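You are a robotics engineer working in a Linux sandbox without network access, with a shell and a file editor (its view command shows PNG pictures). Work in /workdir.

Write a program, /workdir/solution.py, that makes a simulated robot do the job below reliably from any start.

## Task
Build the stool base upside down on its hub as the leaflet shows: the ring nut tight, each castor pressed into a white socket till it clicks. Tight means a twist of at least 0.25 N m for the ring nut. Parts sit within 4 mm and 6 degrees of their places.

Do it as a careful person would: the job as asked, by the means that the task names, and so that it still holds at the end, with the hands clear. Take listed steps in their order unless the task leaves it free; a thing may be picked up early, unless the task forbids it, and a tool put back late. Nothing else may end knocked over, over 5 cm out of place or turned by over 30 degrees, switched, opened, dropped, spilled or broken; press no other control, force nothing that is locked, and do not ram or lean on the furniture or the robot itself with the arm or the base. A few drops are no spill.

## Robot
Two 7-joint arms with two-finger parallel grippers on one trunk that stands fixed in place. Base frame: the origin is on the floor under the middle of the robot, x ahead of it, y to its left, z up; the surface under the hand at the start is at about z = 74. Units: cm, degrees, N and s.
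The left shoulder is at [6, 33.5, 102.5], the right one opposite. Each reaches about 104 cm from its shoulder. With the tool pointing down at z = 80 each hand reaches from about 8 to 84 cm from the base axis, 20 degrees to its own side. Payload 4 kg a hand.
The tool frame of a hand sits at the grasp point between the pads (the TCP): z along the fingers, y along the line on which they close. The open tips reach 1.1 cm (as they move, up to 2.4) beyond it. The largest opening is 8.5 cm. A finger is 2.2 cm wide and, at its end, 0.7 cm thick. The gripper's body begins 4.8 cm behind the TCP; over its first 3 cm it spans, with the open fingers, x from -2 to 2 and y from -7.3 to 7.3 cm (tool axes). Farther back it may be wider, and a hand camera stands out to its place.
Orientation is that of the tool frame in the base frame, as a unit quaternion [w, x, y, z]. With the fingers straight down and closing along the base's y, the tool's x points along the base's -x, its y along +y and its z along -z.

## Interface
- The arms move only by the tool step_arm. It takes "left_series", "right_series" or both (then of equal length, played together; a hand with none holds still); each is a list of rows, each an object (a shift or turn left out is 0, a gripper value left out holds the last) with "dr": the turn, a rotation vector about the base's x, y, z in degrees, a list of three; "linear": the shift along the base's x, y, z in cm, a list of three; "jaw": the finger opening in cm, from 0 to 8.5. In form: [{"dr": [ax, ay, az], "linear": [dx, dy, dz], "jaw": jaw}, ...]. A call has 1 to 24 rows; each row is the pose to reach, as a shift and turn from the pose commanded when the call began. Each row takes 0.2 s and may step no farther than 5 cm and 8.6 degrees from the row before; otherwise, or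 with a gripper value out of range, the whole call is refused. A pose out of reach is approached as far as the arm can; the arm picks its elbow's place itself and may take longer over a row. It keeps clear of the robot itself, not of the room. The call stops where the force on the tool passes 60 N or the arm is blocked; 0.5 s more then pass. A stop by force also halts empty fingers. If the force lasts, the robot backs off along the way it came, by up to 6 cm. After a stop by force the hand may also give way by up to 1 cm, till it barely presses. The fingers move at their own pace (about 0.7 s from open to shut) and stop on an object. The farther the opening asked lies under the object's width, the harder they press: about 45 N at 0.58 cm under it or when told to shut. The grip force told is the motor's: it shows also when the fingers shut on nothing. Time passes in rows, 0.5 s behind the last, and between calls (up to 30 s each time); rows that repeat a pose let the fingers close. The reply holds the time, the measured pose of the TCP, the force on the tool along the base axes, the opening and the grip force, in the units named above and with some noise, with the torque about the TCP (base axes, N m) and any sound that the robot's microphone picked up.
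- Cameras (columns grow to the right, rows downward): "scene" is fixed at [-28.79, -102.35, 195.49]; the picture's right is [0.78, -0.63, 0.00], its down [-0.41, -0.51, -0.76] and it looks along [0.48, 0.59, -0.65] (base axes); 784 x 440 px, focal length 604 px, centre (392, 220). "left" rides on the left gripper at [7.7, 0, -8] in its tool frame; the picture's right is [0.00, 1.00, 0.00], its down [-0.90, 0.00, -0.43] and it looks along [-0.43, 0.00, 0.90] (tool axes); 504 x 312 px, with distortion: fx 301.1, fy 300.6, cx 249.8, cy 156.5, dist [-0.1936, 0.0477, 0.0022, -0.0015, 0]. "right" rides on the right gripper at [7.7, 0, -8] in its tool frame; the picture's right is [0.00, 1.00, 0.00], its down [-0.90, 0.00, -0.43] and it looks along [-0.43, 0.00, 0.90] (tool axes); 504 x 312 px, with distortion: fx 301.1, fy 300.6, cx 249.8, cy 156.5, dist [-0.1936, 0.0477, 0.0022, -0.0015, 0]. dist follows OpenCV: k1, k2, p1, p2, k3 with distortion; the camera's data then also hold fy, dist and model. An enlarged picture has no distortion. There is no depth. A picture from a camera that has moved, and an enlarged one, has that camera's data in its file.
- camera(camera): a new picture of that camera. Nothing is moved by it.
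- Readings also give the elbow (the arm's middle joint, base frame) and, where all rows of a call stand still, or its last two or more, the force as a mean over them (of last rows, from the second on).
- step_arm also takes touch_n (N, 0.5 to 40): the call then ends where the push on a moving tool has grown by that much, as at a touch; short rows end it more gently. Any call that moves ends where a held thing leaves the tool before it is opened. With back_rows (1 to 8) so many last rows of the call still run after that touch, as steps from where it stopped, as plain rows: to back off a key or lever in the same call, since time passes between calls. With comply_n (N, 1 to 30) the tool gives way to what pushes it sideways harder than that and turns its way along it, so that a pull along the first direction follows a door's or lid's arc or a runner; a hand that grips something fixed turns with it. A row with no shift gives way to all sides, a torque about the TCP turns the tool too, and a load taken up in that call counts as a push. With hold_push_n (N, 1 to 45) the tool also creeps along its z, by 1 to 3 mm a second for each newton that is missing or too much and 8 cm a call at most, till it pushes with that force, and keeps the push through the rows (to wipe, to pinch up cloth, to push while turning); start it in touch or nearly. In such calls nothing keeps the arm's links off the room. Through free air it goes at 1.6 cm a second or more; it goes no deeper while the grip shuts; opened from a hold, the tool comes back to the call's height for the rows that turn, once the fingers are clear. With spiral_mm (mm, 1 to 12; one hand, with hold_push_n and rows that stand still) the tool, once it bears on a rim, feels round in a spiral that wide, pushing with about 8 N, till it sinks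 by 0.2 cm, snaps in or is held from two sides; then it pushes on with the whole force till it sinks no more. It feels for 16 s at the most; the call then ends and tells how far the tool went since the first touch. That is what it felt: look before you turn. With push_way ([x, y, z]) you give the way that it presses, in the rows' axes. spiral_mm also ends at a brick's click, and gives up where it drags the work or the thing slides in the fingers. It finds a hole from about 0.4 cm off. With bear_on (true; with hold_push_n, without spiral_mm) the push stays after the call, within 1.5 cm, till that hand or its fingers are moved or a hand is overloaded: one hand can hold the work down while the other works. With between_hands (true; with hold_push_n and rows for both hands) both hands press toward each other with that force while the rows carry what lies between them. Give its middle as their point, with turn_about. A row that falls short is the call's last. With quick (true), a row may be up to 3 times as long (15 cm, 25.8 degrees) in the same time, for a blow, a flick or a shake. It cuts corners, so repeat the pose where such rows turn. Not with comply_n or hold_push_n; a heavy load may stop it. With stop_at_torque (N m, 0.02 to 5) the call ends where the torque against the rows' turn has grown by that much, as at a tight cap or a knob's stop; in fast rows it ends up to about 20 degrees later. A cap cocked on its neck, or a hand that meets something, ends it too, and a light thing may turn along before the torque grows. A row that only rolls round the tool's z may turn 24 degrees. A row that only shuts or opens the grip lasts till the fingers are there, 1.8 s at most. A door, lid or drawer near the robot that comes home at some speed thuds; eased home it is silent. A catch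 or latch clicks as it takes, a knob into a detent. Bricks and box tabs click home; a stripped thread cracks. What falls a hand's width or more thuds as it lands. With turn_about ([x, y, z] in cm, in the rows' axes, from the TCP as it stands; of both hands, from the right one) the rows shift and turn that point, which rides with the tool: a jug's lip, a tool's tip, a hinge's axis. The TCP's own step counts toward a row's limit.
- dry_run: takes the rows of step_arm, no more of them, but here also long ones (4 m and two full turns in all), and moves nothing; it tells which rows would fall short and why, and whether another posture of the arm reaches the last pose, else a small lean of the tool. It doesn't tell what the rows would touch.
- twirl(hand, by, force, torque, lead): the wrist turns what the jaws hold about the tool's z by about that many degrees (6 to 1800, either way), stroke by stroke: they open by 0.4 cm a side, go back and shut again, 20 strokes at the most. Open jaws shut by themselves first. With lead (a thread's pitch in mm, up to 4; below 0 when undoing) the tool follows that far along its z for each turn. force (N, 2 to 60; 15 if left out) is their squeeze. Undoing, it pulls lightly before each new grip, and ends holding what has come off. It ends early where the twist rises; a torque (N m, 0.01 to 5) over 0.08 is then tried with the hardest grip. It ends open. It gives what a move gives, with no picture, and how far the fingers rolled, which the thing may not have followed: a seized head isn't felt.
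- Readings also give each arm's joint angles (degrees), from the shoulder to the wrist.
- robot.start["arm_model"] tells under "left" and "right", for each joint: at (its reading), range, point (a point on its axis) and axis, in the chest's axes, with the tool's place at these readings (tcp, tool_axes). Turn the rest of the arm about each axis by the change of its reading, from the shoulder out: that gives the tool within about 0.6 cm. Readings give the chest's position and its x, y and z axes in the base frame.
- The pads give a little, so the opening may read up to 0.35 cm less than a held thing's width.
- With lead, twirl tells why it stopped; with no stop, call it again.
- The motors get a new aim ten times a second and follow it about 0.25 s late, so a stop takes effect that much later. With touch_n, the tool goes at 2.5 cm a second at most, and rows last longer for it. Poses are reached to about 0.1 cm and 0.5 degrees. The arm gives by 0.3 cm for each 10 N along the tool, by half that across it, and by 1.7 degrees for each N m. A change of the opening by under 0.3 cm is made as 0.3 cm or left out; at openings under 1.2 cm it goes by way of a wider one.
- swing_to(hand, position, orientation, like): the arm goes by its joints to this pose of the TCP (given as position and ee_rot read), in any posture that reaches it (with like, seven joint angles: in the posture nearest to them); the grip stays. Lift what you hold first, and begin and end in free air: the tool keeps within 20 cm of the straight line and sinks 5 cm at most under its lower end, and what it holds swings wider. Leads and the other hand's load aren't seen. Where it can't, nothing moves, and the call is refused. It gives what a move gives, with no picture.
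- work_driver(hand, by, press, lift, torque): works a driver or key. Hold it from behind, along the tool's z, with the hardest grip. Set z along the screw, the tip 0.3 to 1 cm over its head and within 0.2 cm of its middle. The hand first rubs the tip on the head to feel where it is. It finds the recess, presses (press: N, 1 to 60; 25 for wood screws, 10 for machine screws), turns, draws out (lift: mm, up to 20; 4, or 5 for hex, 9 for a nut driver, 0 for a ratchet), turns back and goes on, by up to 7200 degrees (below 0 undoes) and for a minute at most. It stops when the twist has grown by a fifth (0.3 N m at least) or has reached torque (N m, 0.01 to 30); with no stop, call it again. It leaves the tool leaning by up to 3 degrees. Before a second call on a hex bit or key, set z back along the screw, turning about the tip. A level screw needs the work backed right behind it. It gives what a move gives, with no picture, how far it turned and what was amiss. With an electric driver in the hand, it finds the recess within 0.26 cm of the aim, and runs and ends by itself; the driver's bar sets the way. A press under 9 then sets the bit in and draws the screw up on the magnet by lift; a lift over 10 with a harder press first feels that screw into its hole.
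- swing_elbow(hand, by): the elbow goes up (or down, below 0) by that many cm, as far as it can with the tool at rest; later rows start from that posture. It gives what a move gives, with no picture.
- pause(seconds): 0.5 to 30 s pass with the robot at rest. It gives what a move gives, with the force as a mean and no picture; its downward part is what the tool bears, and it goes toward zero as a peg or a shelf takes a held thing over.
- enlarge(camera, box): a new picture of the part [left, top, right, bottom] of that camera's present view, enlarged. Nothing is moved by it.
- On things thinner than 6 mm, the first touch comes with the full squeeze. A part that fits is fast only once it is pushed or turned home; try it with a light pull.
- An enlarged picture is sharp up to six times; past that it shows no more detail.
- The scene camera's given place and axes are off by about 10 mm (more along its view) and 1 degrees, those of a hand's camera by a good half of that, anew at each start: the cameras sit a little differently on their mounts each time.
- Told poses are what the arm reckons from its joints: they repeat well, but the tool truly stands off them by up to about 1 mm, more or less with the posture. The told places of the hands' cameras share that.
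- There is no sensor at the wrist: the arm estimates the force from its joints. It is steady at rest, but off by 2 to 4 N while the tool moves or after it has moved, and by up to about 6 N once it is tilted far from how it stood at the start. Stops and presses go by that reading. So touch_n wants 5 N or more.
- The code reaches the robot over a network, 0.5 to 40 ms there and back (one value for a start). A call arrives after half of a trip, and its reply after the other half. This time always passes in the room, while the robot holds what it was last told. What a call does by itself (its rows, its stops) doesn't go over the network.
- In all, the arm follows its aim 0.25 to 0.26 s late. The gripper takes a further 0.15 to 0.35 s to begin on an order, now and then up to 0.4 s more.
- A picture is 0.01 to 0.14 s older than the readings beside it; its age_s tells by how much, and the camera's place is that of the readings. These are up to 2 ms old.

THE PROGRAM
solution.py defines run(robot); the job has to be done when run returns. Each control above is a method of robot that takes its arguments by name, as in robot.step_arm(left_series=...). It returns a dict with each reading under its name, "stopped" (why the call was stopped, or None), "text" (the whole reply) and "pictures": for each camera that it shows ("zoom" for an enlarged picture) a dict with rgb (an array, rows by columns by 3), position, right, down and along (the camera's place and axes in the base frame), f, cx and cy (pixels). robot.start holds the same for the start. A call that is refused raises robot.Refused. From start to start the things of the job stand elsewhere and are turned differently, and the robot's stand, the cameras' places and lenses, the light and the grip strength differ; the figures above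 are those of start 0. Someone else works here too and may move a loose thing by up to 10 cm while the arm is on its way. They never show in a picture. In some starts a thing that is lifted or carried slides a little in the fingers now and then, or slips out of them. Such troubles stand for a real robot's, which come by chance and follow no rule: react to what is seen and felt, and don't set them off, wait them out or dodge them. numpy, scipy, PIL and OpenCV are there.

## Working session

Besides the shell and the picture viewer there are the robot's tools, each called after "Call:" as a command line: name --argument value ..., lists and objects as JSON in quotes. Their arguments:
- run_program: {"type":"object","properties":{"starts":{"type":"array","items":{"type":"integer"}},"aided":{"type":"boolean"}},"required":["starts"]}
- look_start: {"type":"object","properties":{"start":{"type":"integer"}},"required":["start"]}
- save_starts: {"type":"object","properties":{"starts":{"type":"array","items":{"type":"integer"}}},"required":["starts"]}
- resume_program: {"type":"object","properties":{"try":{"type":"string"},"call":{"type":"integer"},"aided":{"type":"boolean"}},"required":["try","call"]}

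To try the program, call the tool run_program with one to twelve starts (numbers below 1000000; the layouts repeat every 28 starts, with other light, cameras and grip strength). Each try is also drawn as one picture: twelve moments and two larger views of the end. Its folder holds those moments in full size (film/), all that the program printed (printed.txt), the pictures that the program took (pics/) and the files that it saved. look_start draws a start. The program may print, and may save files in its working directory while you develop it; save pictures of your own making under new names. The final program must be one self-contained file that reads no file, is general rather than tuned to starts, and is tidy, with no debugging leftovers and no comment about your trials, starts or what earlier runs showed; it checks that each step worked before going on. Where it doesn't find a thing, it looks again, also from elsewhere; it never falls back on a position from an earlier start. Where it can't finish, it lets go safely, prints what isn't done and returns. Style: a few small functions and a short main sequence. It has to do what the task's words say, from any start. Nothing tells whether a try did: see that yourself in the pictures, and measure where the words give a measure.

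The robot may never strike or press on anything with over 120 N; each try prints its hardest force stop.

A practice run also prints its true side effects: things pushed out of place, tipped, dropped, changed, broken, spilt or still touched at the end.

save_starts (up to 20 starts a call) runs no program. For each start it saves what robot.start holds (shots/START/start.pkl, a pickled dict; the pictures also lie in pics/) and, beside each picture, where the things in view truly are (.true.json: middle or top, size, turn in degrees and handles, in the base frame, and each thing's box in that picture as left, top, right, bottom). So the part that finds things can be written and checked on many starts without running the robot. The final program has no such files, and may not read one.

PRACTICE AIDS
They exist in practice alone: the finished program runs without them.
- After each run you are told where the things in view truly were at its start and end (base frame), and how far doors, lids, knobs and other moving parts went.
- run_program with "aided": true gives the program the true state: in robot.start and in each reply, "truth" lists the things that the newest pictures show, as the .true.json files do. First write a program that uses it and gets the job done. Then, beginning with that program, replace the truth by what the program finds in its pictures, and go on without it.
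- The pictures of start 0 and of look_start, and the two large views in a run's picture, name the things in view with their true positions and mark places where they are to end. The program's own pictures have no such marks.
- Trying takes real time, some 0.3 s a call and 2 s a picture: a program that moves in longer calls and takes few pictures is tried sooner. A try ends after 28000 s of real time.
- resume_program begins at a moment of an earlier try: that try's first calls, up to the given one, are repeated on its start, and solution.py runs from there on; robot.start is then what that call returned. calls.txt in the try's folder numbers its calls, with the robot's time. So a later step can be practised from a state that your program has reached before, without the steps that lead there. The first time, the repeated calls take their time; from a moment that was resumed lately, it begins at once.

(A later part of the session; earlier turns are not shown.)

```bash
cd /workdir && cat src/10_geom.py src/20_parts.py src/30_arm.py src/35_kinds.py
```

```text
from collections import namedtuple
from functools import cached_property, lru_cache
from heapq import heappop, heappush
from itertools import islice, product

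import cv2
import numpy as np
from scipy.optimize import least_squares
from scipy.spatial import ConvexHull
from scipy.spatial.transform import Rotation

# ---------------------------------------------------------------- poses

X, Y, Z = np.eye(3)
norm, inv = np.linalg.norm, np.linalg.inv
random = np.random.default_rng(0)


def unit(v):
    return v / np.maximum(norm(v, axis=-1, keepdims=True), 1e-9)


def pose(shift=(0, 0, 0), turn=(0, 0, 0)):
    """A 4x4 pose (or a stack of them) from a shift and a rotation vector in degrees."""
    shift, turn = np.broadcast_arrays(np.array(shift, float), np.array(turn, float))
    T = np.zeros(shift.shape[:-1] + (4, 4))
    T[..., :3, :3] = Rotation.from_rotvec(np.radians(turn).reshape(-1, 3)).as_matrix().reshape(shift.shape + (3,))
    T[..., :3, 3], T[..., 3, 3] = shift, 1
    return T


def frame(origin, axes):
    return pose(origin, Rotation.from_matrix(np.transpose(axes)).as_rotvec(degrees=True))


def spin(axis, degrees):
    return pose(turn=np.multiply.outer(degrees, axis))


def put(T, points):
    """Points of the frame T in its parent frame."""
    points = np.asarray(points, float)
    return points @ np.swapaxes(T[..., :3, :3], -1, -2) + (T[..., None, :3, 3] if points.ndim > 1 else T[..., :3, 3])


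def turn_between(A, B):
    """The rotation vector, in degrees about the base axes, that turns pose A as pose B is turned."""
    return np.degrees(Rotation.from_matrix(B[:3, :3] @ A[:3, :3].T).as_rotvec())


def angle(u, v):
    return np.degrees(np.arccos(np.clip(np.sum(unit(u) * unit(v), -1), -1, 1)))


def raised(T, by):
    return pose(np.multiply.outer(by, Z)) @ T


def turned_about(T, point, turn):
    return pose(point) @ pose(turn=turn) @ pose(-np.asarray(point)) @ T


# ---------------------------------------------------------------- solids

SIGHTS = np.array([(np.sqrt(1 - z * z) * np.cos(2.39996 * k), np.sqrt(1 - z * z) * np.sin(2.39996 * k), z)
                   for k, z in enumerate(np.linspace(-0.995, 0.995, 160))])      # directions spread evenly all round


def flat_distance(*outlines, pad=3.0, cell=0.02):
    """The signed distance to a flat region, as a function of its two coordinates."""
    corners = np.vstack(outlines)
    low = corners.min(0) - pad
    size = ((corners.max(0) + pad - low) / cell).astype(int)
    inside = np.zeros(size[::-1], np.uint8)
    for outline in outlines:
        cv2.fillPoly(inside, [np.round((outline - low) / cell * 16).astype(np.int32)], 1, shift=4)
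    table = (cv2.distanceTransform(1 - inside, cv2.DIST_L2, 5) - cv2.distanceTransform(inside, cv2.DIST_L2, 5)) * cell

    def distance(u, v):
        i, j = (u - low[0]) / cell + 0.5, (v - low[1]) / cell + 0.5
        ci, cj = np.clip(i, 0, size[0] - 1), np.clip(j, 0, size[1] - 1)
        return table[cj.astype(int), ci.astype(int)] + np.maximum(abs(i - ci), abs(j - cj)) * cell
    return distance


def edge_rows(a, b, n1, n2, spacing=0.2):
    """Samples of the edges a-b: place, direction, the normals of both faces, and length."""
    a, b, n1, n2 = (v.reshape(-1, 3) for v in np.broadcast_arrays(a, b, n1, n2))
    length = norm(b - a, axis=1)
    count = np.ceil(length / spacing - 0.017).astype(int)
    i = np.repeat(np.arange(len(a)), count)
    part = (np.arange(len(i)) - np.repeat(np.cumsum(count) - count, count) + 0.5) / count[i]
    return np.c_[a[i] + (b - a)[i] * part[:, None], unit(b - a)[i], n1[i], n2[i], length[i] / count[i]]


def lathe(profile, sides=48):
    """A closed (radius, height) profile, anticlockwise, turned about z."""
    profile = np.array(profile, float)
    flat = flat_distance(profile, profile * [-1, 1])
    a = np.arange(sides) * 2 * np.pi / sides
    step = unit(np.roll(profile, -1, 0) - profile)

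    def ring(r, z, a):
        return np.stack(np.broadcast_arrays(r[:, None] * np.cos(a), r[:, None] * np.sin(a), z[:, None]), -1)
    V, N = ring(*profile.T, a), ring(step[:, 1], -step[:, 0], a + np.pi / sides)
    wall = (abs(step[:, 1]) > 0.05) & (profile[:, 0] + np.roll(profile[:, 0], -1) > 0)
    edges = np.vstack([edge_rows(V, np.roll(V, -1, 1), N, np.roll(N, 1, 0)),
                       edge_rows(V[wall], np.roll(V, -1, 0)[wall], N[wall], np.roll(N, 1, 1)[wall])])
    return lambda p: flat(np.hypot(p[..., 0], p[..., 1]), p[..., 2]), edges


def prism(outline, low, high, bore=0.0):
    """An anticlockwise outline drawn out along z, with a round bore if one is given."""
    outline = np.array(outline, float)
    flat = flat_distance(outline)
    A, B = (np.c_[outline, np.full(len(outline), z)] for z in (low, high))
    N = unit(np.cross(np.roll(A, -1, 0) - A, Z))
    edges = np.vstack([edge_rows(A, np.roll(A, -1, 0), N, -Z), edge_rows(B, np.roll(B, -1, 0), N, Z),
                       edge_rows(A, B, N, np.roll(N, 1, 0))])

    def distance(p):
        d = np.maximum(flat(p[..., 0], p[..., 1]), np.maximum(low - p[..., 2], p[..., 2] - high))
        return np.maximum(d, bore - np.hypot(p[..., 0], p[..., 1])) if bore else d
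    return distance, edges


def hull(corners):
    corners = np.array(corners, float)
    h = ConvexHull(corners)
    face, k = np.nonzero(h.neighbors > np.arange(len(h.neighbors))[:, None])
    n1, n2 = h.equations[face, :3], h.equations[h.neighbors[face, k], :3]
    bent = angle(n1, n2) > 2
    a, b = corners[h.simplices[face, (k + 1) % 3]], corners[h.simplices[face, (k + 2) % 3]]
    planes = np.unique(h.equations.round(4), axis=0)
    return lambda p: (p @ planes[:, :3].T + planes[:, 3]).max(-1), edge_rows(a[bent], b[bent], n1[bent], n2[bent])


def box(xs, ys, zs):
    return hull([(x, y, z) for x in xs for y in ys for z in zs])


def placed(solid, T):
    distance, e = solid
    back, R = inv(T), T[:3, :3].T
    return lambda p: distance(put(back, p)), np.c_[put(T, e[:, :3]), e[:, 3:6] @ R, e[:, 6:9] @ R, e[:, 9:12] @ R, e[:, 12]]


class Shape:
    """A union of solids, with samples of its edges and faces."""

    def __init__(self, *solids, grain=0.35, middle=None):
        self.solids, self.grain = [distance for distance, _ in solids], grain
        edges = np.vstack([edges for _, edges in solids])
        at, n1, n2 = edges[:, :3], edges[:, 6:9], edges[:, 9:12]
        bare = [self.distance(at + 0.08 * a - 0.05 * unit(b - a * np.sum(a * b, 1)[:, None])) > 0.01
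                for a, b in ((n1, n2), (n2, n1))]
        self.edges = edges[bare[0] & bare[1]]
        self.sharp = angle(self.edges[:, 6:9], self.edges[:, 9:12]) > 25
        self.low, self.high = edges[:, :3].min(0), edges[:, :3].max(0)
        self.middle = (self.low + self.high) / 2 if middle is None else middle
        self.radius = norm(edges[:, :3] - self.middle, axis=1).max()

    def distance(self, points):
        return np.min([distance(points) for distance in self.solids], axis=0)

    @cached_property
    def corners(self):
        """The outermost points in many directions."""
        return self.edges[np.unique((self.edges[:, :3] @ SIGHTS[::3].T).argmax(0)), :3]

    @cached_property
    def skin(self):
        """Points all over the surface."""
        count = int(np.clip(np.prod(self.high - self.low + 1) / self.grain ** 3 * 3, 6000, 60000))
        p = random.uniform(self.low - 0.5, self.high + 0.5, (count, 3))
        for _ in range(3):
            normal = unit(np.stack([self.distance(p + d) - self.distance(p - d) for d in 0.06 * np.eye(3)], 1))
            p = p - normal * self.distance(p)[:, None]
        p = np.vstack([self.corners, p[abs(self.distance(p)) < 0.03]])
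        return p[np.unique(np.round(p / self.grain), axis=0, return_index=True)[1]]

    def hides(self, points, eye, margin=-0.06):
        """Which of the points this shape hides from the eye (all in its own frame)."""
        way = unit(eye - points)
        with np.errstate(divide="ignore", invalid="ignore"):
            t = np.stack([(self.low - points) / way, (self.high - points) / way])
        near, far = np.maximum(t.min(0).max(1), 0.15), t.max(0).min(1)
        hidden = near < far
        steps = near[hidden, None] + (far - near)[hidden, None] * np.linspace(0, 1, 24) ** 1.3
        hidden[hidden] = self.distance(points[hidden, None] + way[hidden, None] * steps[..., None]).min(1) < margin
        return hidden

    def outline(self, eye, spacing):
        """Indices of evenly spaced samples of the edges and contours that the eye sees."""
        e = self.edges
        sight = unit(eye - e[:, :3])
        a, b = np.sum(sight * e[:, 6:9], 1), np.sum(sight * e[:, 9:12], 1)
        i = np.flatnonzero((a * b < 0) | (self.sharp & (a > 0) & (b > 0)))
        run = np.cumsum(e[i, 12] * norm(np.cross(e[i, 3:6], sight[i]), axis=1)) // spacing
        i = i[np.diff(run, prepend=-1) > 0]
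        return i[~self.hides(e[i, :3], eye)]


# ---------------------------------------------------------------- the kit, its jig and the gripper

BOARD, TABLE = -4.1, -5.0       # heights in the hub's frame, which sits in the middle of its slotted face
TENON, BOSS = 3.04, np.array([16.0, 0, 2.43])   # radius of a seated leg's tip; the mouth of its bore, in its frame
SURFACE = 74.0                  # about how high the table is
PLAY = 1.3                      # how much wider than a part the fingers open
WHEEL = np.array([1.29, 0, 2.7])                # a castor's axle, from the underside of its stem's collar


def disc(radius, low, high, bore=0.0):
    return lathe([(bore, low), (radius, low), (radius, high), (bore, high)])


def hub_shape():
    arc = np.radians(np.linspace(6.7, 65.3, 11))
    slot = [(4.06, -0.61), (4.06, -1.07), (3.02, -1.07), (3.02, 1.07), (4.06, 1.07), (4.06, 0.61)]
    fifth = np.pad(np.vstack([slot, 5.2 * np.c_[np.cos(arc), np.sin(arc)]]), ((0, 0), (0, 1)))
    distance, edges = prism(put(spin(Z, 72 * np.arange(5)), fifth).reshape(-1, 3)[:, :2], BOARD, 0)
    return Shape((distance, edges[edges[:, 2] > -3.2]),
                 lathe([(1.86, -0.2), (2.29, -0.2), (2.29, 2.86), (2.05, 3.1), (1.86, 3.1)]))


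def leg_shape():
    def section(x, half, top, low):
        rim = ((half, top), (half, (top + 2 * low) / 3), (0.68 * half, low + 0.1), (0, low))
        return [(x, side * y, z) for side in (-1, 1) for y, z in rim]
    head = [(x, side * y, z) for side in (-1, 1) for x, y, z in
            ((0, 1.03, 0), (1, 1.03, 0), (0, 1.03, -3.1), (1, 1.03, -3.1), (0.1, 0.9, -3.36), (0.9, 0.9, -3.36))]
    knee = section(4.85, 1.5, 0.255, -3.22)
    boss = lathe([(0, -3.18), (1.3, -3.18), (1.545, -2.88), (1.545, 0), (0.93, 0), (0.83, -0.1), (0.83, -2.2), (0, -2.2)])
    return Shape(hull(head), box((0.9, 2.35), (-0.58, 0.58), (-3.36, 0)), hull(section(2.25, 1.5, 0, -3.36) + knee),
                 hull(knee + section(15.1, 1.08, 2.24, -0.54)), placed(boss, pose(BOSS)), grain=0.6)


def nut_shape():
    a = np.radians(np.arange(0, 360, 5))
    r = 3.0 + 0.12 * np.cos(6 * a) - 0.03 * np.cos(12 * a)
    return Shape(prism(np.c_[r * np.cos(a), r * np.sin(a)], -0.9, 0.9, 2.34), disc(2.6, -0.9, 0.9, 2.34), grain=0.5)


def castor_shape():
    axle = pose(WHEEL, (90, 0, 0))
    tyre = lathe([(1.55, 0.71), (2.0, 0.71), (2.0, 1.93), (1.83, 2.1), (1.55, 2.1)])
    stem = lathe([(0, -1.9), (0.37, -1.9), (0.52, -1.6), (0.52, 0), (0.9, 0), (0.9, 0.32), (0, 0.32)])
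    return Shape(placed(tyre, axle), placed(tyre, axle @ spin(X, 180)), placed(disc(1.56, -2.13, 2.13), axle),
                 placed(disc(1.8, -0.8, 0.8), axle), disc(0.71, 0.3, 2.9), stem, grain=0.5, middle=WHEEL)


def plate_shape():
    return Shape(lathe([(2.33, 0), (5, 0), (5, 0.25), (2.83, 0.25), (2.83, 1.12), (2.33, 1.12)], 64), grain=0.6)


def socket_shape():
    return Shape(lathe([(0.54, -1.99), (0.69, -1.99), (0.8, -1.82), (0.8, 0), (1.15, 0), (1.15, 0.41), (0.54, 0.41)]), grain=0.3)


HUB, SEATS = hub_shape(), spin(Z, 72 * np.arange(5)) @ pose(TENON * X)
RAIL_HOLES = np.array([(x, y, BOARD) for y, xs in ((-42.5, (-17.2, -10, -2.8)), (-35.2, (-17.2, -10))) for x in xs])


def jig():
    """The table and the fixed things on it, as (shape, pose in the hub's frame)."""
    ground = Shape(box((-19.5, 22.2), (-44.7, 45), (-2, 0)), box((-25, 45), (-100, 80), (-5, TABLE - BOARD)))
    cradle = Shape(box((-1.6, 1.6), (-2.6, 2.6), (0, 3.25)), box((-1.6, 1.6), (1.9, 2.6), (0, 3.95)),
                   box((-1.6, 1.6), (-2.6, -1.9), (0, 3.95)))
    block, peg = Shape(box((-1.8, 1.8), (-1.5, 1.5), (0, 2.7))), Shape(disc(0.42, 0, 1))
    bush = Shape(prism([(-1.3, -1.5), (1.3, -1.5), (1.3, 1.5), (-1.3, 1.5)], 0, 2.1, 0.7))
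    bar = Shape(box((1.2, 6), (-1.5, 1.5), (0, 2.1)))
    return [(ground, pose(BOARD * Z)), *((bush, T) for T in pose(RAIL_HOLES)), *((bar, T) for T in pose(RAIL_HOLES[[0, 1, 3]])),
            *((cradle, spin(Z, 72 * k) @ pose((19, 0, BOARD))) for k in range(5)),
            *((block, pose((6.1 * k - 17.25, 40, BOARD))) for k in range(5)),
            *((peg, pose((5.7, 4.3 * k - 42.7, BOARD))) for k in range(5))]


def surroundings():
    """Where the leaflet's stand and the laundry are beyond the board, in the hub's frame: the hands keep out of there."""
    leaflet = hull([(x, y, z) for y in (-34, 38) for x, z in ((23.2, TABLE), (45, TABLE), (31, 23), (45, 23))])
    laundry = hull([(x, y, z) for x in (-22, 22) for y, z in ((-60.5, TABLE), (-61, TABLE + 2), (-66, 5), (-100, 5), (-100, TABLE))])
    return [(Shape(leaflet), pose()), (Shape(laundry), pose()), (Shape(box((26, 45), (-100, -47), (TABLE, 3))), pose())]


JIG, SURROUNDINGS = jig(), surroundings()


def tip_reach(gap):
    """How far the finger tips stand beyond the TCP at this opening."""
    return np.sqrt(5.7 ** 2 - (gap / 2 - 0.5) ** 2) - 3.25


def finger_corners(gap):
    """The corners of the convex pieces of both fingers, in the tool's frame."""
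    y, tip = gap / 2, tip_reach(gap)
    elbow_y, elbow_z = 6.3 + 0.12 * gap, -6.6 - 0.25 * gap
    pad = [(x * w, y + d, tip - z) for x in (-1, 1) for d in (0, 0.66) for w, z in ((0.75, 0), (1, 0.11), (1.1, 0.36), (1.1, 3.75))]
    back = [(x, y + d, tip + z) for x in (-0.75, 0.75) for d, z in ((0.6, -0.65), (1.15, -0.65), (1.3, -1.1), (1.3, -4), (0.6, -4))]
    knuckle = [(x, y + d, tip + z) for x in (-1.5, 1.5) for d, z in ((0.1, -3.9), (1.5, -3.9), (3.1, -4.7), (3.1, -5.6), (0.1, -5.6))]
    links = [(x, *yz) for x in (-1.95, 1.95) for yz in
             ((y + 0.1, tip - 5.6), (y + 3.1, tip - 5.3), (elbow_y, elbow_z), (elbow_y - 1, elbow_z - 0.8), (0.5, -8))]
    return [np.array(piece) * (1, side, 1) for side in (-1, 1) for piece in (pad, back, knuckle, links)]


@lru_cache(None)
def fingers(gap):
    return Shape(*map(hull, finger_corners(gap)), grain=0.55)


def hand_points(gap):
    """Points all over the gripper, its camera and the wrist, in the tool's frame."""
    points = fingers(round(gap, 1)).skin
    return np.vstack([points[(points[:, 2] > -3.5) | (np.arange(len(points)) % 3 == 0)], WRIST.skin])


WRIST = Shape(box((-1.5, 1.5), (-4.2, 4.2), (-10.5, -4.8)), disc(3.8, -20, -10.4), disc(4.8, -35.5, -20),
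              box((-5.5, -3.1), (-1.7, 1.7), (-12, -8.4)), box((3.7, 7.8), (-4.6, 4.6), (-16.5, -14)),
              hull([(x, y, z) for y in (-1.7, 1.7) for x, z in ((6.4, -9.6), (8.9, -8.5), (9.9, -10.7), (7.7, -11.8), (3.7, -12.4))]),
              grain=1.5)
ELBOW_ROOM = Shape(box((-10, 15), (-13, 13), (-45, 7)))     # what one hand leaves free round the other


# ---------------------------------------------------------------- arm kinematics

SHOULDER, UPPER, FORE, HAND = np.array([6, 33, 102.5]), 42.08, 31.44, 30.95
JOINT_RANGE = np.array([175, 126, 175, 145, 175, 117, 175])
DOWN = np.diag([-1.0, 1, -1, 1])        # fingers down, camera on the robot's side
LENS = np.array([[0, -0.9024, -0.431, 7.7], [1, 0, 0, 0], [0, -0.431, 0.9024, -8], [0, 0, 0, 1]])
LENS_TILT = 25.5


def tool_pose(at, heading=0.0, lean=0.0):
    """The fingers at a place, leaning from the vertical toward a heading; the camera is on the other side."""
    return pose(at) @ spin(Z, heading) @ spin(Y, -np.asarray(lean)) @ DOWN


def postures(side, T, swivels=(0, -20, 20, -45, 45)):
    """For tool poses (n, 4, 4): joint angles (n, k, 7) and how far each posture is from a limit, in degrees."""
    tx, tz = T[:, None, :3, 0], T[:, None, :3, 2]
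    to_wrist = T[:, None, :3, 3] - HAND * tz - SHOULDER * (1, side, 1)
    far, way = norm(to_wrist, axis=-1, keepdims=True), unit(to_wrist)
    along = (UPPER ** 2 - FORE ** 2 + far ** 2) / (2 * far)
    up, swivel = unit(Z - way[..., 2:] * way), np.radians(swivels)[:, None]
    out = np.cos(swivel) * up + np.sin(swivel) * np.cross(way, up)
    elbow = along * way + np.sqrt(np.maximum(UPPER ** 2 - along ** 2, 0.1)) * out
    links = [np.broadcast_to(Z, elbow.shape), unit(elbow), unit(to_wrist - elbow), np.broadcast_to(tz, elbow.shape)]
    hinges = [Y] + [unit(np.cross(a, b)) for a, b in zip(links, links[1:])] + [np.cross(tx, tz)]
    q = []
    for i, link in enumerate(links):
        roll = np.arctan2(np.sum(np.cross(hinges[i], hinges[i + 1]) * link, -1), np.sum(hinges[i] * hinges[i + 1], -1))
        q += [np.degrees(roll) * side * (-1 if i == 0 else 1)] + [angle(link, after) for after in links[i + 1:i + 2]]
    q = np.stack(q, -1)
    q = (np.concatenate([q, q * (1, 1, 1, 1, 1, -1, 1) + (0, 0, 0, 0, 180, 0, 180)], 1) + 180) % 360 - 180
    slack = np.minimum((JOINT_RANGE - abs(q)).min(-1), 5 * (UPPER + FORE - far[..., 0]))
    return q, np.minimum(slack, 90 - q[..., 1])


def forward(model, q):
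    """The tool's poses, in the chest's frame, at joint angles (n, 7)."""
    T = np.eye(4)
    for at, point, axis, angles in zip(model["at"], model["point"], model["axis"], q.T):
        T = T @ pose(point) @ spin(np.array(axis), angles - at) @ pose(-np.array(point))
    return T @ frame(model["tcp"], model["tool_axes"])


# ---------------------------------------------------------------- the kinds of parts

def resting(shape, tilts, yaw_step):
    """A shape in each tilt at every yaw, with its middle over the origin and its lowest point on it."""
    turns = (spin(Z, np.arange(0, 360, yaw_step))[:, None] @ np.array(tilts)).reshape(-1, 4, 4)
    shifts = -put(turns, shape.middle)
    shifts[:, 2] = -put(turns, shape.edges[::3, :3])[..., 2].min(1)
    return pose(shifts) @ turns


Grip = namedtuple("Grip", "pose width cost exact")      # the tool's pose is in the part's frame


def grips(at, width, bite, headings, leans, cost=0.0, per_lean=0.0, exact=True, turn=(0, 0, 0)):
    """Grips across a point of a part, with the finger tips a bite beyond it; only exact ones do for fitting it."""
    return [Grip(pose(at, turn) @ tool_pose((0, 0, 0), heading, lean) @ pose((bite - tip_reach(width)) * Z),
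                 width, cost + per_lean * abs(lean), exact) for heading in headings for lean in leans]


def leg_grips():
    for x, z, width, cost in ((3.8, -0.9, 3.0, 0), (6.3, -0.5, 2.9, 0.5), (9.5, 0.1, 2.65, 2)):
        for heading in (0, 180):
            yield from grips((x, 0, z), width, 1.3, [heading], LEANS, cost + heading / 360, 0.02)
        for skew in (-22, -12, 12, 22):
            yield from grips((x, 0, z), width + 0.3, 1.1, [0, 180], [-25, -10, 10], abs(skew) / 4, 0, False, skew * X)


def castor_grips():
    all_round = range(-180, 180, 8)
    yield from grips(WHEEL, 4.3, 1.3, [0, 180], all_round)
    yield from grips(WHEEL, 4.3, 0.6, [0, 180], all_round, 1.5)
    yield from grips(WHEEL, 4.3, -0.5, [0, 180], all_round[::2], 3, exact=False)
    yield from grips(WHEEL, 4.0, 1.6, [90, 270], range(-120, 121, 15), 3)
    for side, roll in product((-1, 1), range(0, 180, 15)):
        yield from grips(WHEEL + 1.7 * side * Y, 4.0, 0.6, [90, 270], all_round[::3], 5, 0, False, roll * Y)


def socket_grips():
    yield from grips((0, 0, 0.2), 2.3, 0.55, ROUND, LEANS, 0, 0.02)
    yield from grips((0, 0, 0.2), 2.3, 0.3, ROUND, [-50, -35, 35, 50], 2.5)
    yield from grips((0, 0, -1.2), 1.6, 0.35, ROUND, [-135, -110, 110, 135], 4, exact=False)


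class Kind:
    """A kind of part: its colour against the board's, how it may lie or be put down, and how it may be gripped."""

    def __init__(self, name, count, shape, tolerance, colour, rests, stands, grips, rise=1.6):
        self.name, self.count, self.shape, self.tolerance = name, count, shape, tolerance
        self.colour, self.rise = colour, rise
        self.grips = [grip for grip in grips if shape.distance(put(grip.pose, hand_points(grip.width + PLAY))).min() > 0.05]
        rests = [resting(shape, *rest) for rest in rests]
        self.turns, self.rests = np.vstack(rests), np.repeat(range(len(rests)), [len(rest) for rest in rests])
        self.stands = np.vstack([resting(shape, [tilt], 30) for tilt, _ in stands])
        self.stand_costs = np.repeat([cost for _, cost in stands], 12)


def dark(light, warmth, redness):
    return (light < -0.4) & (warmth < -0.15) & (redness > -0.45)


def white(light, warmth, redness):
    return (light > -0.05) & (warmth < -0.17)


def bright(light, warmth, redness):
    return light > -0.5


def red(light, warmth, redness):
    return redness > 0.45


ROUND, LEANS = range(0, 360, 20), range(-45, 46, 15)
LEG = Kind("leg", 5, leg_shape(), 0.5, dark,
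           rests=[(spin(Y, [0, 9, 16]), 9), (spin(X, [90, -90]), 9), ([spin(X, 180) @ spin(Y, 8)], 9)],
           stands=[(spin(Y, 11), 0)],
           grips=leg_grips())
PLATE = Kind("plate", 1, plate_shape(), 0.35, bright,
             rests=[(spin(X, [0]), 360), (spin(X, [15]), 60), (spin(X, [170]), 60)],
             stands=[(pose(), 0)],
             grips=grips((0, 0, 0.75), 5.66, 0.35, ROUND, [0]) + grips((0, 0, 0.9), 5.66, 0.25, ROUND, [-15, 15], 2))
NUT = Kind("ring nut", 1, nut_shape(), 0.3, red,
           rests=[(spin(Z, [0, 15, 30, 45]), 360), (spin(X, [20, 45, 90]), 30)],
           stands=[(pose(), 0)],
           grips=grips((0, 0, 0.15), 5.75, 0.55, range(0, 360, 60), [-25, -12, 0, 12, 25], 0, 0.1))
SOCKET = Kind("socket", 5, socket_shape(), 0.17, white,
              rests=[(spin(X, [0]), 360), (spin(X, [180]), 360), (spin(X, [79]), 20)],
              stands=[(pose(), 0), (spin(X, 79), 6)],
              grips=socket_grips())
CASTOR = Kind("castor", 5, castor_shape(), 0.3, dark, rise=2.8,
              rests=[(spin(Y, [-95, 0, 180]), 20), (spin(X, [90, 60, 30, -30]) @ spin(Y, -95), 30)],
              stands=[(spin(Y, -95), 0), (spin(Y, 62), 1), (spin(X, 90), 3), (spin(X, -90), 3), (spin(Y, -130), 5), (spin(Y, 100), 5)],
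              grips=castor_grips())
KINDS = (PLATE, NUT, LEG, CASTOR, SOCKET)
```

```bash
cd /workdir && cat src/40_view.py src/45_find.py
```

```text
# ---------------------------------------------------------------- pictures

MARGIN = 32         # pixels of padding round the tables of a view


class View:
    """What a hand's camera shows, joined from enlarged pictures, with the fingers masked."""

    def __init__(self, hand, tiles):
        self.hand, self.tool, self.gap = hand, hand.pose, hand.gap
        self.screens = [(fingers(round(self.gap, 1)), self.tool)]
        self.told = frame(tiles[0]["position"], [tiles[0][key] for key in ("right", "down", "along")])
        self.f = tiles[0]["f"]
        corners = np.array([(np.array([(0, 0), t["rgb"].shape[1::-1]]) - (t["cx"], t["cy"])) * self.f / t["f"] for t in tiles])
        self.centre = -corners[:, 0].min(0) - 0.5
        self.size = np.round(corners[:, 1].max(0) - corners[:, 0].min(0)).astype(int)
        rgb, shown = np.zeros((*self.size[::-1], 3), np.float32), np.zeros(self.size[::-1], bool)
        for tile in tiles:
            scale = self.f / tile["f"]
            warp = np.c_[scale * np.eye(2), self.centre - scale * (np.array([tile["cx"], tile["cy"]]) - 0.5)]
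            part = cv2.warpAffine(np.dstack([tile["rgb"], np.ones(tile["rgb"].shape[:2])]).astype(np.float32), warp, self.size)
            new, part = part[..., 3] > 0.99, part[..., :3]
            both = shown & new & (part.min(2) > 15)
            rgb[new] = part[new] * (np.median(rgb[both] / part[both]) if both.any() else 1)
            shown |= new
        self.image = cv2.GaussianBlur(np.sqrt(rgb * 255), (0, 0), 1)
        self.shown = cv2.erode(shown.astype(np.uint8), np.ones((9, 9)), borderValue=0)
        self.clear, self.tables = self.shown.copy(), {}
        for piece in finger_corners(self.gap):
            outline = cv2.convexHull(self.pixels(put(inv(self.camera) @ self.tool, piece)).astype(np.int32))
            cv2.fillConvexPoly(self.clear, outline, 0)
            cv2.polylines(self.clear, [outline], True, 0, int(self.f / 50))

    @property
    def camera(self):
        return self.told @ self.hand.mount

    def pixels(self, seen):
        """The pixels of points in the camera's frame."""
        return seen[..., :2] / np.maximum(seen[..., 2:], 1) * self.f + self.centre

    def sample(self, picture, points):
        """What a map of the view holds at these points of the room, and which of them are in clear sight."""
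        u, v = np.clip(self.pixels(put(inv(self.camera), points)), 0, self.size - 1).astype(int).T
        return picture[v, u], self.clear[v, u] > 0

    def table(self, level):
        """Maps, at 1 / 2**level size, of the evidence for an edge in each of eight directions."""
        if level not in self.tables:
            image, fine = self.image, max(level - 2, 0)
            for _ in range(fine):
                image = cv2.pyrDown(image)
            gx, gy = (cv2.Sobel(image, -1, *k) / 8 for k in ((1, 0), (0, 1)))
            xx, yy, xy = (gx * gx).sum(2), (gy * gy).sum(2), (gx * gy).sum(2)
            way, strength = np.arctan2(2 * xy, xx - yy) / 2, (xx + yy) / (xx + yy + 40)
            step = 2 ** (level - fine)
            edges = np.array([cv2.GaussianBlur(cv2.dilate(strength * np.cos(way - k * np.pi / 8) ** 8, np.ones((step + 1,) * 2))
                                               [::step, ::step], (0, 0), 0.7) for k in range(8)])
            evidence = (edges - edges.mean(0) - 0.04) * self.clear[::2 ** level, ::2 ** level]
            self.tables[level] = np.pad(np.float32(evidence), ((0, 0), (MARGIN, MARGIN), (MARGIN, MARGIN)))
        return self.tables[level]

    def nearest_edges(self, at, across, reach):
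        """From each pixel, how far along its line the likeliest edge is, and how clear that is."""
        steps = np.arange(-reach - 2, reach + 3)
        line = at[:, None] + across[:, None] * steps[:, None]
        profile = sum(cv2.remap(self.image, *np.float32(line + aside * across[:, None, ::-1] * (1, -1)).transpose(2, 0, 1),
                                cv2.INTER_LINEAR, borderMode=cv2.BORDER_REPLICATE) for aside in (-1.5, 0, 1.5))
        slope = norm(profile[:, 2:] - profile[:, :-2], axis=2) / 6
        a, b, c = slope[:, :-2], slope[:, 1:-1], slope[:, 2:]
        off = steps[2:-2] + np.clip((a - c) / np.minimum(2 * (a - 2 * b + c), -1e-6), -0.5, 0.5)
        strength = np.where((b >= a) & (b >= c) & (b > 1.5), b / (b + 5), 0)
        best = np.arange(len(at)), (strength * np.exp(-(off / (0.7 * reach)) ** 2)).argmax(1)
        return off[best], strength[best]


# ---------------------------------------------------------------- finding things

@lru_cache(None)
def template(shape, sight):
    """Evenly spread samples (place, direction, length) of the outline that is seen from one side."""
    spacing = shape.radius / 25
    seen = shape.outline(shape.middle + 30 * SIGHTS[sight], spacing)
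    picked = np.append(seen, 0)[np.linspace(0, len(seen) - 1, 96).astype(int)]
    return np.float32(np.c_[shape.edges[picked, :6], np.full(96, shape.edges[seen, 12].clip(spacing).sum() / 96)])


def lookups(shape, poses, view, tolerance, stride=1):
    """A view's table at this tolerance, its scale, where in it the samples of each pose fall, and their weight."""
    M = inv(view.camera) @ poses
    middle, turn = put(M, shape.middle), M[:, :3, :3].transpose(0, 2, 1)
    level = int(np.clip(np.round(np.log2(tolerance * view.f / norm(middle[0]))), 1, 5))
    sights, which = np.unique((-np.einsum("nij,nj->ni", turn, middle) @ SIGHTS.T).argmax(1), return_inverse=True)
    samples = np.array([template(shape, sight)[::stride] for sight in sights])[which]
    seen = put(M, samples[..., :3])
    across = np.cross(samples[..., 3:6] @ turn, seen)
    way = np.round(np.arctan2(across[..., 1], across[..., 0]) * (8 / np.pi)).astype(int) % 8
    table = view.table(level)
    u, v = np.moveaxis(view.pixels(seen) / 2 ** level + MARGIN + 0.5, -1, 0).astype(int)
    return table, 2 ** level, np.ravel_multi_index((way, v, u), table.shape, mode="clip"), samples[:, 0, 6] * stride


def rate(shape, poses, views, tolerance):
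    """The evidence for each pose in the views."""
    found = [lookups(shape, poses, view, tolerance) for view in views]
    return sum(table.take(index).sum(1) * weight for table, _, index, weight in found)


def scan(shape, turns, places, views, tolerance):
    """The evidence for each of the turns at each place."""
    evidence = np.zeros((len(places), len(turns)), np.float32)
    cell = min(norm(view.camera[:3, 3] - places.mean(0)) for view in views) / 6
    cells = np.unique((places - places.min(0)) // cell, axis=0, return_inverse=True)[1].ravel()
    for k in range(cells.max() + 1):
        group = np.flatnonzero(cells == k)
        middle = places[group].mean(0)
        for view in views:
            pixels = view.pixels(put(inv(view.camera), np.vstack([middle, places[group]])))
            if (abs(pixels[0] / view.size - 0.5) < 0.6).all():
                table, scale, index, weight = lookups(shape, pose(middle) @ turns, view, tolerance, 2)
                shifts = np.round((pixels[1:] - pixels[0]) / scale).astype(int) @ (1, table.shape[2])
                shifts, which = np.unique(shifts, return_inverse=True)
                evidence[group] += np.array([table.take(index + shift, mode="clip").sum(1) * weight for shift in shifts])[which]
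    return evidence


def settle(shape, poses, views, tolerance, plausible=lambda poses: 1):
    """The best pose that a random search finds round the given ones."""
    for size in tolerance * np.geomspace(1.3, 0.4, 5):
        poses = poses[np.argsort(-rate(shape, poses, views, size) * plausible(poses))[:8]]
        steps = random.normal(size=(2, 240, 3)) * random.uniform(0.2, 1, (2, 240, 1)) * size
        steps[:, :8] = 0
        poses = poses[np.arange(240) % len(poses)] @ pose(shape.middle) @ pose(steps[0], steps[1] * 110 / shape.radius) @ pose(-shape.middle)
    return poses[np.argmax(rate(shape, poses, views, 0.4 * tolerance) * plausible(poses))]


def visible_edges(shape, T, view, others):
    """The samples of a shape's edges that are in the picture and hidden by nothing known."""
    eye = view.camera[:3, 3]
    local_eye = put(inv(T), eye)
    edges = shape.edges[shape.outline(local_eye, max(3 * norm(local_eye - shape.middle) / view.f, shape.radius / 45))]
    u, v = np.clip(view.pixels(put(inv(view.camera) @ T, edges[:, :3])), 0, view.size - 1).astype(int).T
    edges = edges[view.shown[v, u] > 0]
    for other, place in [] if others is None else [*view.screens, *others]:
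        edges = edges[~other.hides(put(inv(place) @ T, edges[:, :3]), put(inv(place), eye), 0.05)]
    return edges


def fit(shape, T, views, others=(), reach=0.25, trust=(1, 1, 1, 10, 10, 10), axes=np.eye(4)):
    """Draw a pose onto the edges of the views; also gives the share of its outline that lies on edges.

    The trust tells how far off it may be, in cm and degrees, along and about the given axes."""
    prior, axes = T, np.kron(np.eye(2), axes[:3, :3])
    stiffness = axes @ np.diag(1 / np.square(trust)) @ axes.T
    for turn, span in enumerate(reach * 0.7 ** np.arange(7)):
        if turn % 4 == 0:
            samples = [(view, edges) for view in views if len(edges := visible_edges(shape, T, view, others)) > 5]
        middle = put(T, shape.middle)
        H, g = stiffness.copy(), stiffness @ np.r_[put(prior, shape.middle) - middle, turn_between(T, prior)]
        hits = []
        for view, edges in samples:
            M = inv(view.camera) @ T
            seen = put(M, edges[:, :3])
            across, pixel = unit(np.cross(edges[:, 3:6] @ M[:3, :3].T, seen)[:, :2]), seen[:, 2] / view.f
            steps = max(3, int(span / pixel.mean()))
            off, strength = view.nearest_edges(view.pixels(seen), across, steps)
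            normal = np.c_[across, -np.sum(across * seen[:, :2], 1) / seen[:, 2]] @ view.camera[:3, :3].T
            J = np.c_[normal, np.radians(np.cross(put(T, edges[:, :3]) - middle, normal))]
            weight = strength / (1 + (off / (0.3 * steps)) ** 2) ** 2 / (pixel + 0.04) ** 2
            H, g = H + J.T @ (J * weight[:, None]), g + J.T @ (weight * off * pixel)
            hits += list((abs(off) < np.maximum(1.3, 0.04 / pixel)) & (strength > 0.3))
        step = np.linalg.solve(H, g)
        T = pose(step[:3]) @ turned_about(T, middle, step[3:])
    return T, float(sum(hits)) / (len(hits) + 5)


def best(fits):
    return max(fits, key=lambda found: found[1])


def lattice(low, high, step):
    return np.stack(np.meshgrid(*[np.arange(a, b + 1e-6, step) for a, b in zip(low, high)]), -1).reshape(-1, 3)


def pads_seen(view):
    """The middle of the finger pads in a view's camera frame, or None where they don't stand out."""
    pads = Shape(*map(hull, finger_corners(view.gap)[::4]))
    fits = [fit(pads, view.tool @ pose(shift * Z), [view], None, 0.2, (1, 1, 1, 0.3, 0.3, 0.3)) for shift in (-0.3, 0, 0.3)]
    T, support = best(fits)
    return put(inv(view.camera), T[:3, 3]) if support > 0.7 else None


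def calibrate(hub, sightings):
    """Set the cameras' mounts so that the sightings (view, pose) of the hub and of the pads agree; gives the hub's pose."""
    hands = list({view.hand: None for view, _ in sightings})
    hubs, pads = [(view, inv(view.camera) @ T) for view, T in sightings], []

    def unpack(x):
        return hub @ pose(x[:3], (0, 0, x[3])), dict(zip(hands, (pose(m[:3], m[3:]) for m in x[4:].reshape(-1, 6))))

    def errors(x):
        (true_hub, mounts), rows = unpack(x), [x[4:] / 0.6]
        for view, seen in hubs:
            T = view.told @ mounts[view.hand] @ seen
            rows += [(T - true_hub)[:3, 3] / 0.06, turn_between(true_hub, T) / 0.25]
        return np.concatenate(rows + [(put(view.told @ mounts[view.hand], seen) - view.tool[:3, 3]) / 0.05 for view, seen in pads])
    for first in (True, False):
        hub, mounts = unpack(least_squares(errors, np.zeros(4 + 6 * len(hands)), loss="soft_l1").x)
        for hand in hands:
            hand.mount = mounts[hand]
        pads = [(view, seen) for view, _ in hubs if first and (seen := pads_seen(view)) is not None]
    return hub
def about(point, turns):
    return pose(point) @ turns @ pose(-np.asarray(point))


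def clearance(points, things, limit=3.0):
    """The distance, up to a limit, from each point to the nearest of the things (shape, pose)."""
    flat = points.reshape(-1, 3)
    gaps, low, high = np.full(len(flat), limit), flat.min(0), flat.max(0)
    for shape, T in things:
        middle = put(T, shape.middle)
        if norm(middle - np.clip(middle, low, high)) < shape.radius + limit:
            local = put(inv(T), flat)
            near = np.flatnonzero(((local > shape.low - limit) & (local < shape.high + limit)).all(1))
            gaps[near] = np.minimum(gaps[near], shape.distance(local[near]))
    return gaps.reshape(points.shape[:-1])


def plausible(shape, poses, things):
    """A factor that is 1 for poses that rest on the things, and less for those that reach into them or float."""
    gap = clearance(put(poses, shape.skin[::1 if len(poses) == 1 else 4]), things, 1).min(1)
    gap = np.minimum(gap, clearance(put(poses, shape.corners), things, 1).min(1))
    return np.clip(np.minimum(1.3 + 1.5 * gap, 1.15 - 0.4 * gap), 0.01, 1)


STEM = np.outer(np.linspace(-1.7, -0.2, 6), Z)
STEM_TURNS = about(WHEEL, spin(X, [0, 180])[:, None] @ spin(Y, np.arange(0, 360, 3)))


def gleam(poses, views):
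    """How much of a thin bright streak the views show along the stem of a castor in each pose."""
    total, points = 0, put(poses, STEM).reshape(-1, 3)
    for view in views:
        eye = view.camera[:3, 3]
        size = int(0.45 * view.f / norm(eye - points.mean(0)))
        dot = cv2.getStructuringElement(cv2.MORPH_ELLIPSE, (2 * size + 1,) * 2)
        streaks = cv2.morphologyEx(view.image.mean(2), cv2.MORPH_TOPHAT, dot)
        bright, clear = view.sample(cv2.blur(np.minimum(streaks, 40), (size + 1,) * 2), points)
        way = unit(eye - points)[:, None] * np.arange(0.5, 7, 0.3)[:, None]
        local = put(inv(poses[0]), (points[:, None] + way).reshape(-1, 3)).reshape(way.shape) - WHEEL
        hidden = ((np.hypot(local[..., 0], local[..., 2]) < 2.1) & (abs(local[..., 1]) < 2.2)).any(1)
        total = total + ((bright - 3) * (clear & ~hidden)).reshape(len(poses), -1).mean(1)
    return total / len(views)


def stem_guesses(T, views, things, hub):
    """A castor, either way round, turned about its axle till its stem is in a hole of the rails or where the views show it."""
    for poses in T @ STEM_TURNS:
        to_hole = norm(put(poses, -2.1 * Z)[:, None] - put(hub, RAIL_HOLES), axis=-1).min(1)
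        gap = clearance(put(poses, STEM), things, 2).min(1)
        likely = (gleam(poses, views) + 3) * np.interp(gap, (0.05, 0.3, 0.5, 0.8), (0, 1, 1, 0.7))
        yield poses[to_hole.argmin() if to_hole.min() < 0.55 else likely.argmax()]


def polish(kind, poses, views, things, hub):
    """The best fit near the given poses, and its support."""
    shape, tolerance = kind.shape, kind.tolerance
    fits = [fit(shape, settle(shape, poses, views, tolerance), views, things, 0.6 * tolerance)]
    if kind is CASTOR and fits[0][1] > 0.35:
        fits = [fit(shape, T, views, things, 0.12, (1, 1, 1, 2, 2, 2)) for T in stem_guesses(fits[0][0], views, things, hub)]
    return best((T, support * plausible(shape, T[None], things)[0]) for T, support in fits)


def coloured(kind, points, views, hub):
    """Which of the points have the kind's colour close by in most views."""
    votes, voters = np.zeros(len(points)), np.zeros(len(points))
    for view in views:
        board, clear = view.sample(view.image, put(hub, lattice((-18, -43, BOARD), (21, 43, BOARD), 1)))
        r, g, b = 2 * np.log((view.image + 1) / np.percentile(board[clear], 60, axis=0)).T if clear.sum() > 40 else [None] * 3
        if r is not None:
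            size = int(1.3 * kind.shape.radius.clip(0, 3.5) * view.f / norm(view.camera[:3, 3] - points, axis=1).min())
            match = kind.colour((r + g + b) / 3, r - b, r - g).T
            match, clear = view.sample(cv2.blur(np.float32(match), (size, size)), points)
            votes, voters = votes + (match > 0.08) * clear, voters + clear
    return votes > 0.6 * voters


def search(kind, views, low, high, things, hub):
    """Yields the fits of a kind in a region, roughly the likeliest first; what the caller adds to the things is left out."""
    shape = kind.shape
    places = lattice((*low[:2], hub[2, 3] + TABLE), (*high[:2], hub[2, 3] + TABLE + kind.rise), 1.5 * kind.tolerance)
    middles = places + put(kind.turns[0], shape.middle)
    keep = np.flatnonzero(coloured(kind, middles, views, hub))
    if not len(keep):
        return
    places, middles, evidence = places[keep], middles[keep], scan(shape, kind.turns, places[keep], views, kind.tolerance)
    peaks = evidence.max(1)
    while True:
        peaks[clearance(middles, things, 1) < -0.2] = 0
        if peaks.max() <= 0:
            return
        near = np.flatnonzero(norm(places[:, :2] - places[peaks.argmax(), :2], axis=1) < 0.3 * shape.radius + 0.8)
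        seeing = [view for view in views if (abs(view.pixels(put(inv(view.camera), middles[peaks.argmax()])) / view.size - 0.5) < 0.5).all()]
        poses, value = pose(places[near[evidence[near].argmax(0)]]) @ kind.turns, evidence[near].max(0)
        fits = []
        for rest in range(kind.rests.max() + 1):
            left = kind.rests == rest
            for _ in range(2):
                if left.any() and seeing and not any(support > 0.72 for _, support in fits):
                    first = np.flatnonzero(left)[value[left].argmax()]
                    alike = left & (np.einsum("nij,ij->n", poses[:, :3, :3], poses[first, :3, :3]) > 2.5)
                    fits.append(polish(kind, poses[alike], seeing, things, hub))
                    left &= ~alike
        peaks[near] = 0
        fits = [found for found in fits if all(other is not shape or norm(put(T, shape.middle) - put(found[0], shape.middle)) > 1.3
                                               for other, T in things)]
        if fits:
            yield best(fits)


def hub_near(view, low, high, yaws):
    """The best fit of the hub in a region."""
    places, turns = lattice(low, high, 0.6), spin(Z, yaws)
    evidence, fits = scan(HUB, turns, places, [view], 0.45), []
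    while len(fits) < 4 and evidence.max() > 0:
        order = np.argsort(-evidence.max(1))[:8]
        poses = pose(places[order]) @ turns[evidence[order].argmax(1)]
        fits.append(fit(HUB, settle(HUB, poses, [view], 0.35), [view]))
        evidence[norm(places - places[order[0]], axis=1) < 4] = 0
    return best(fits + [(None, 0)])
```

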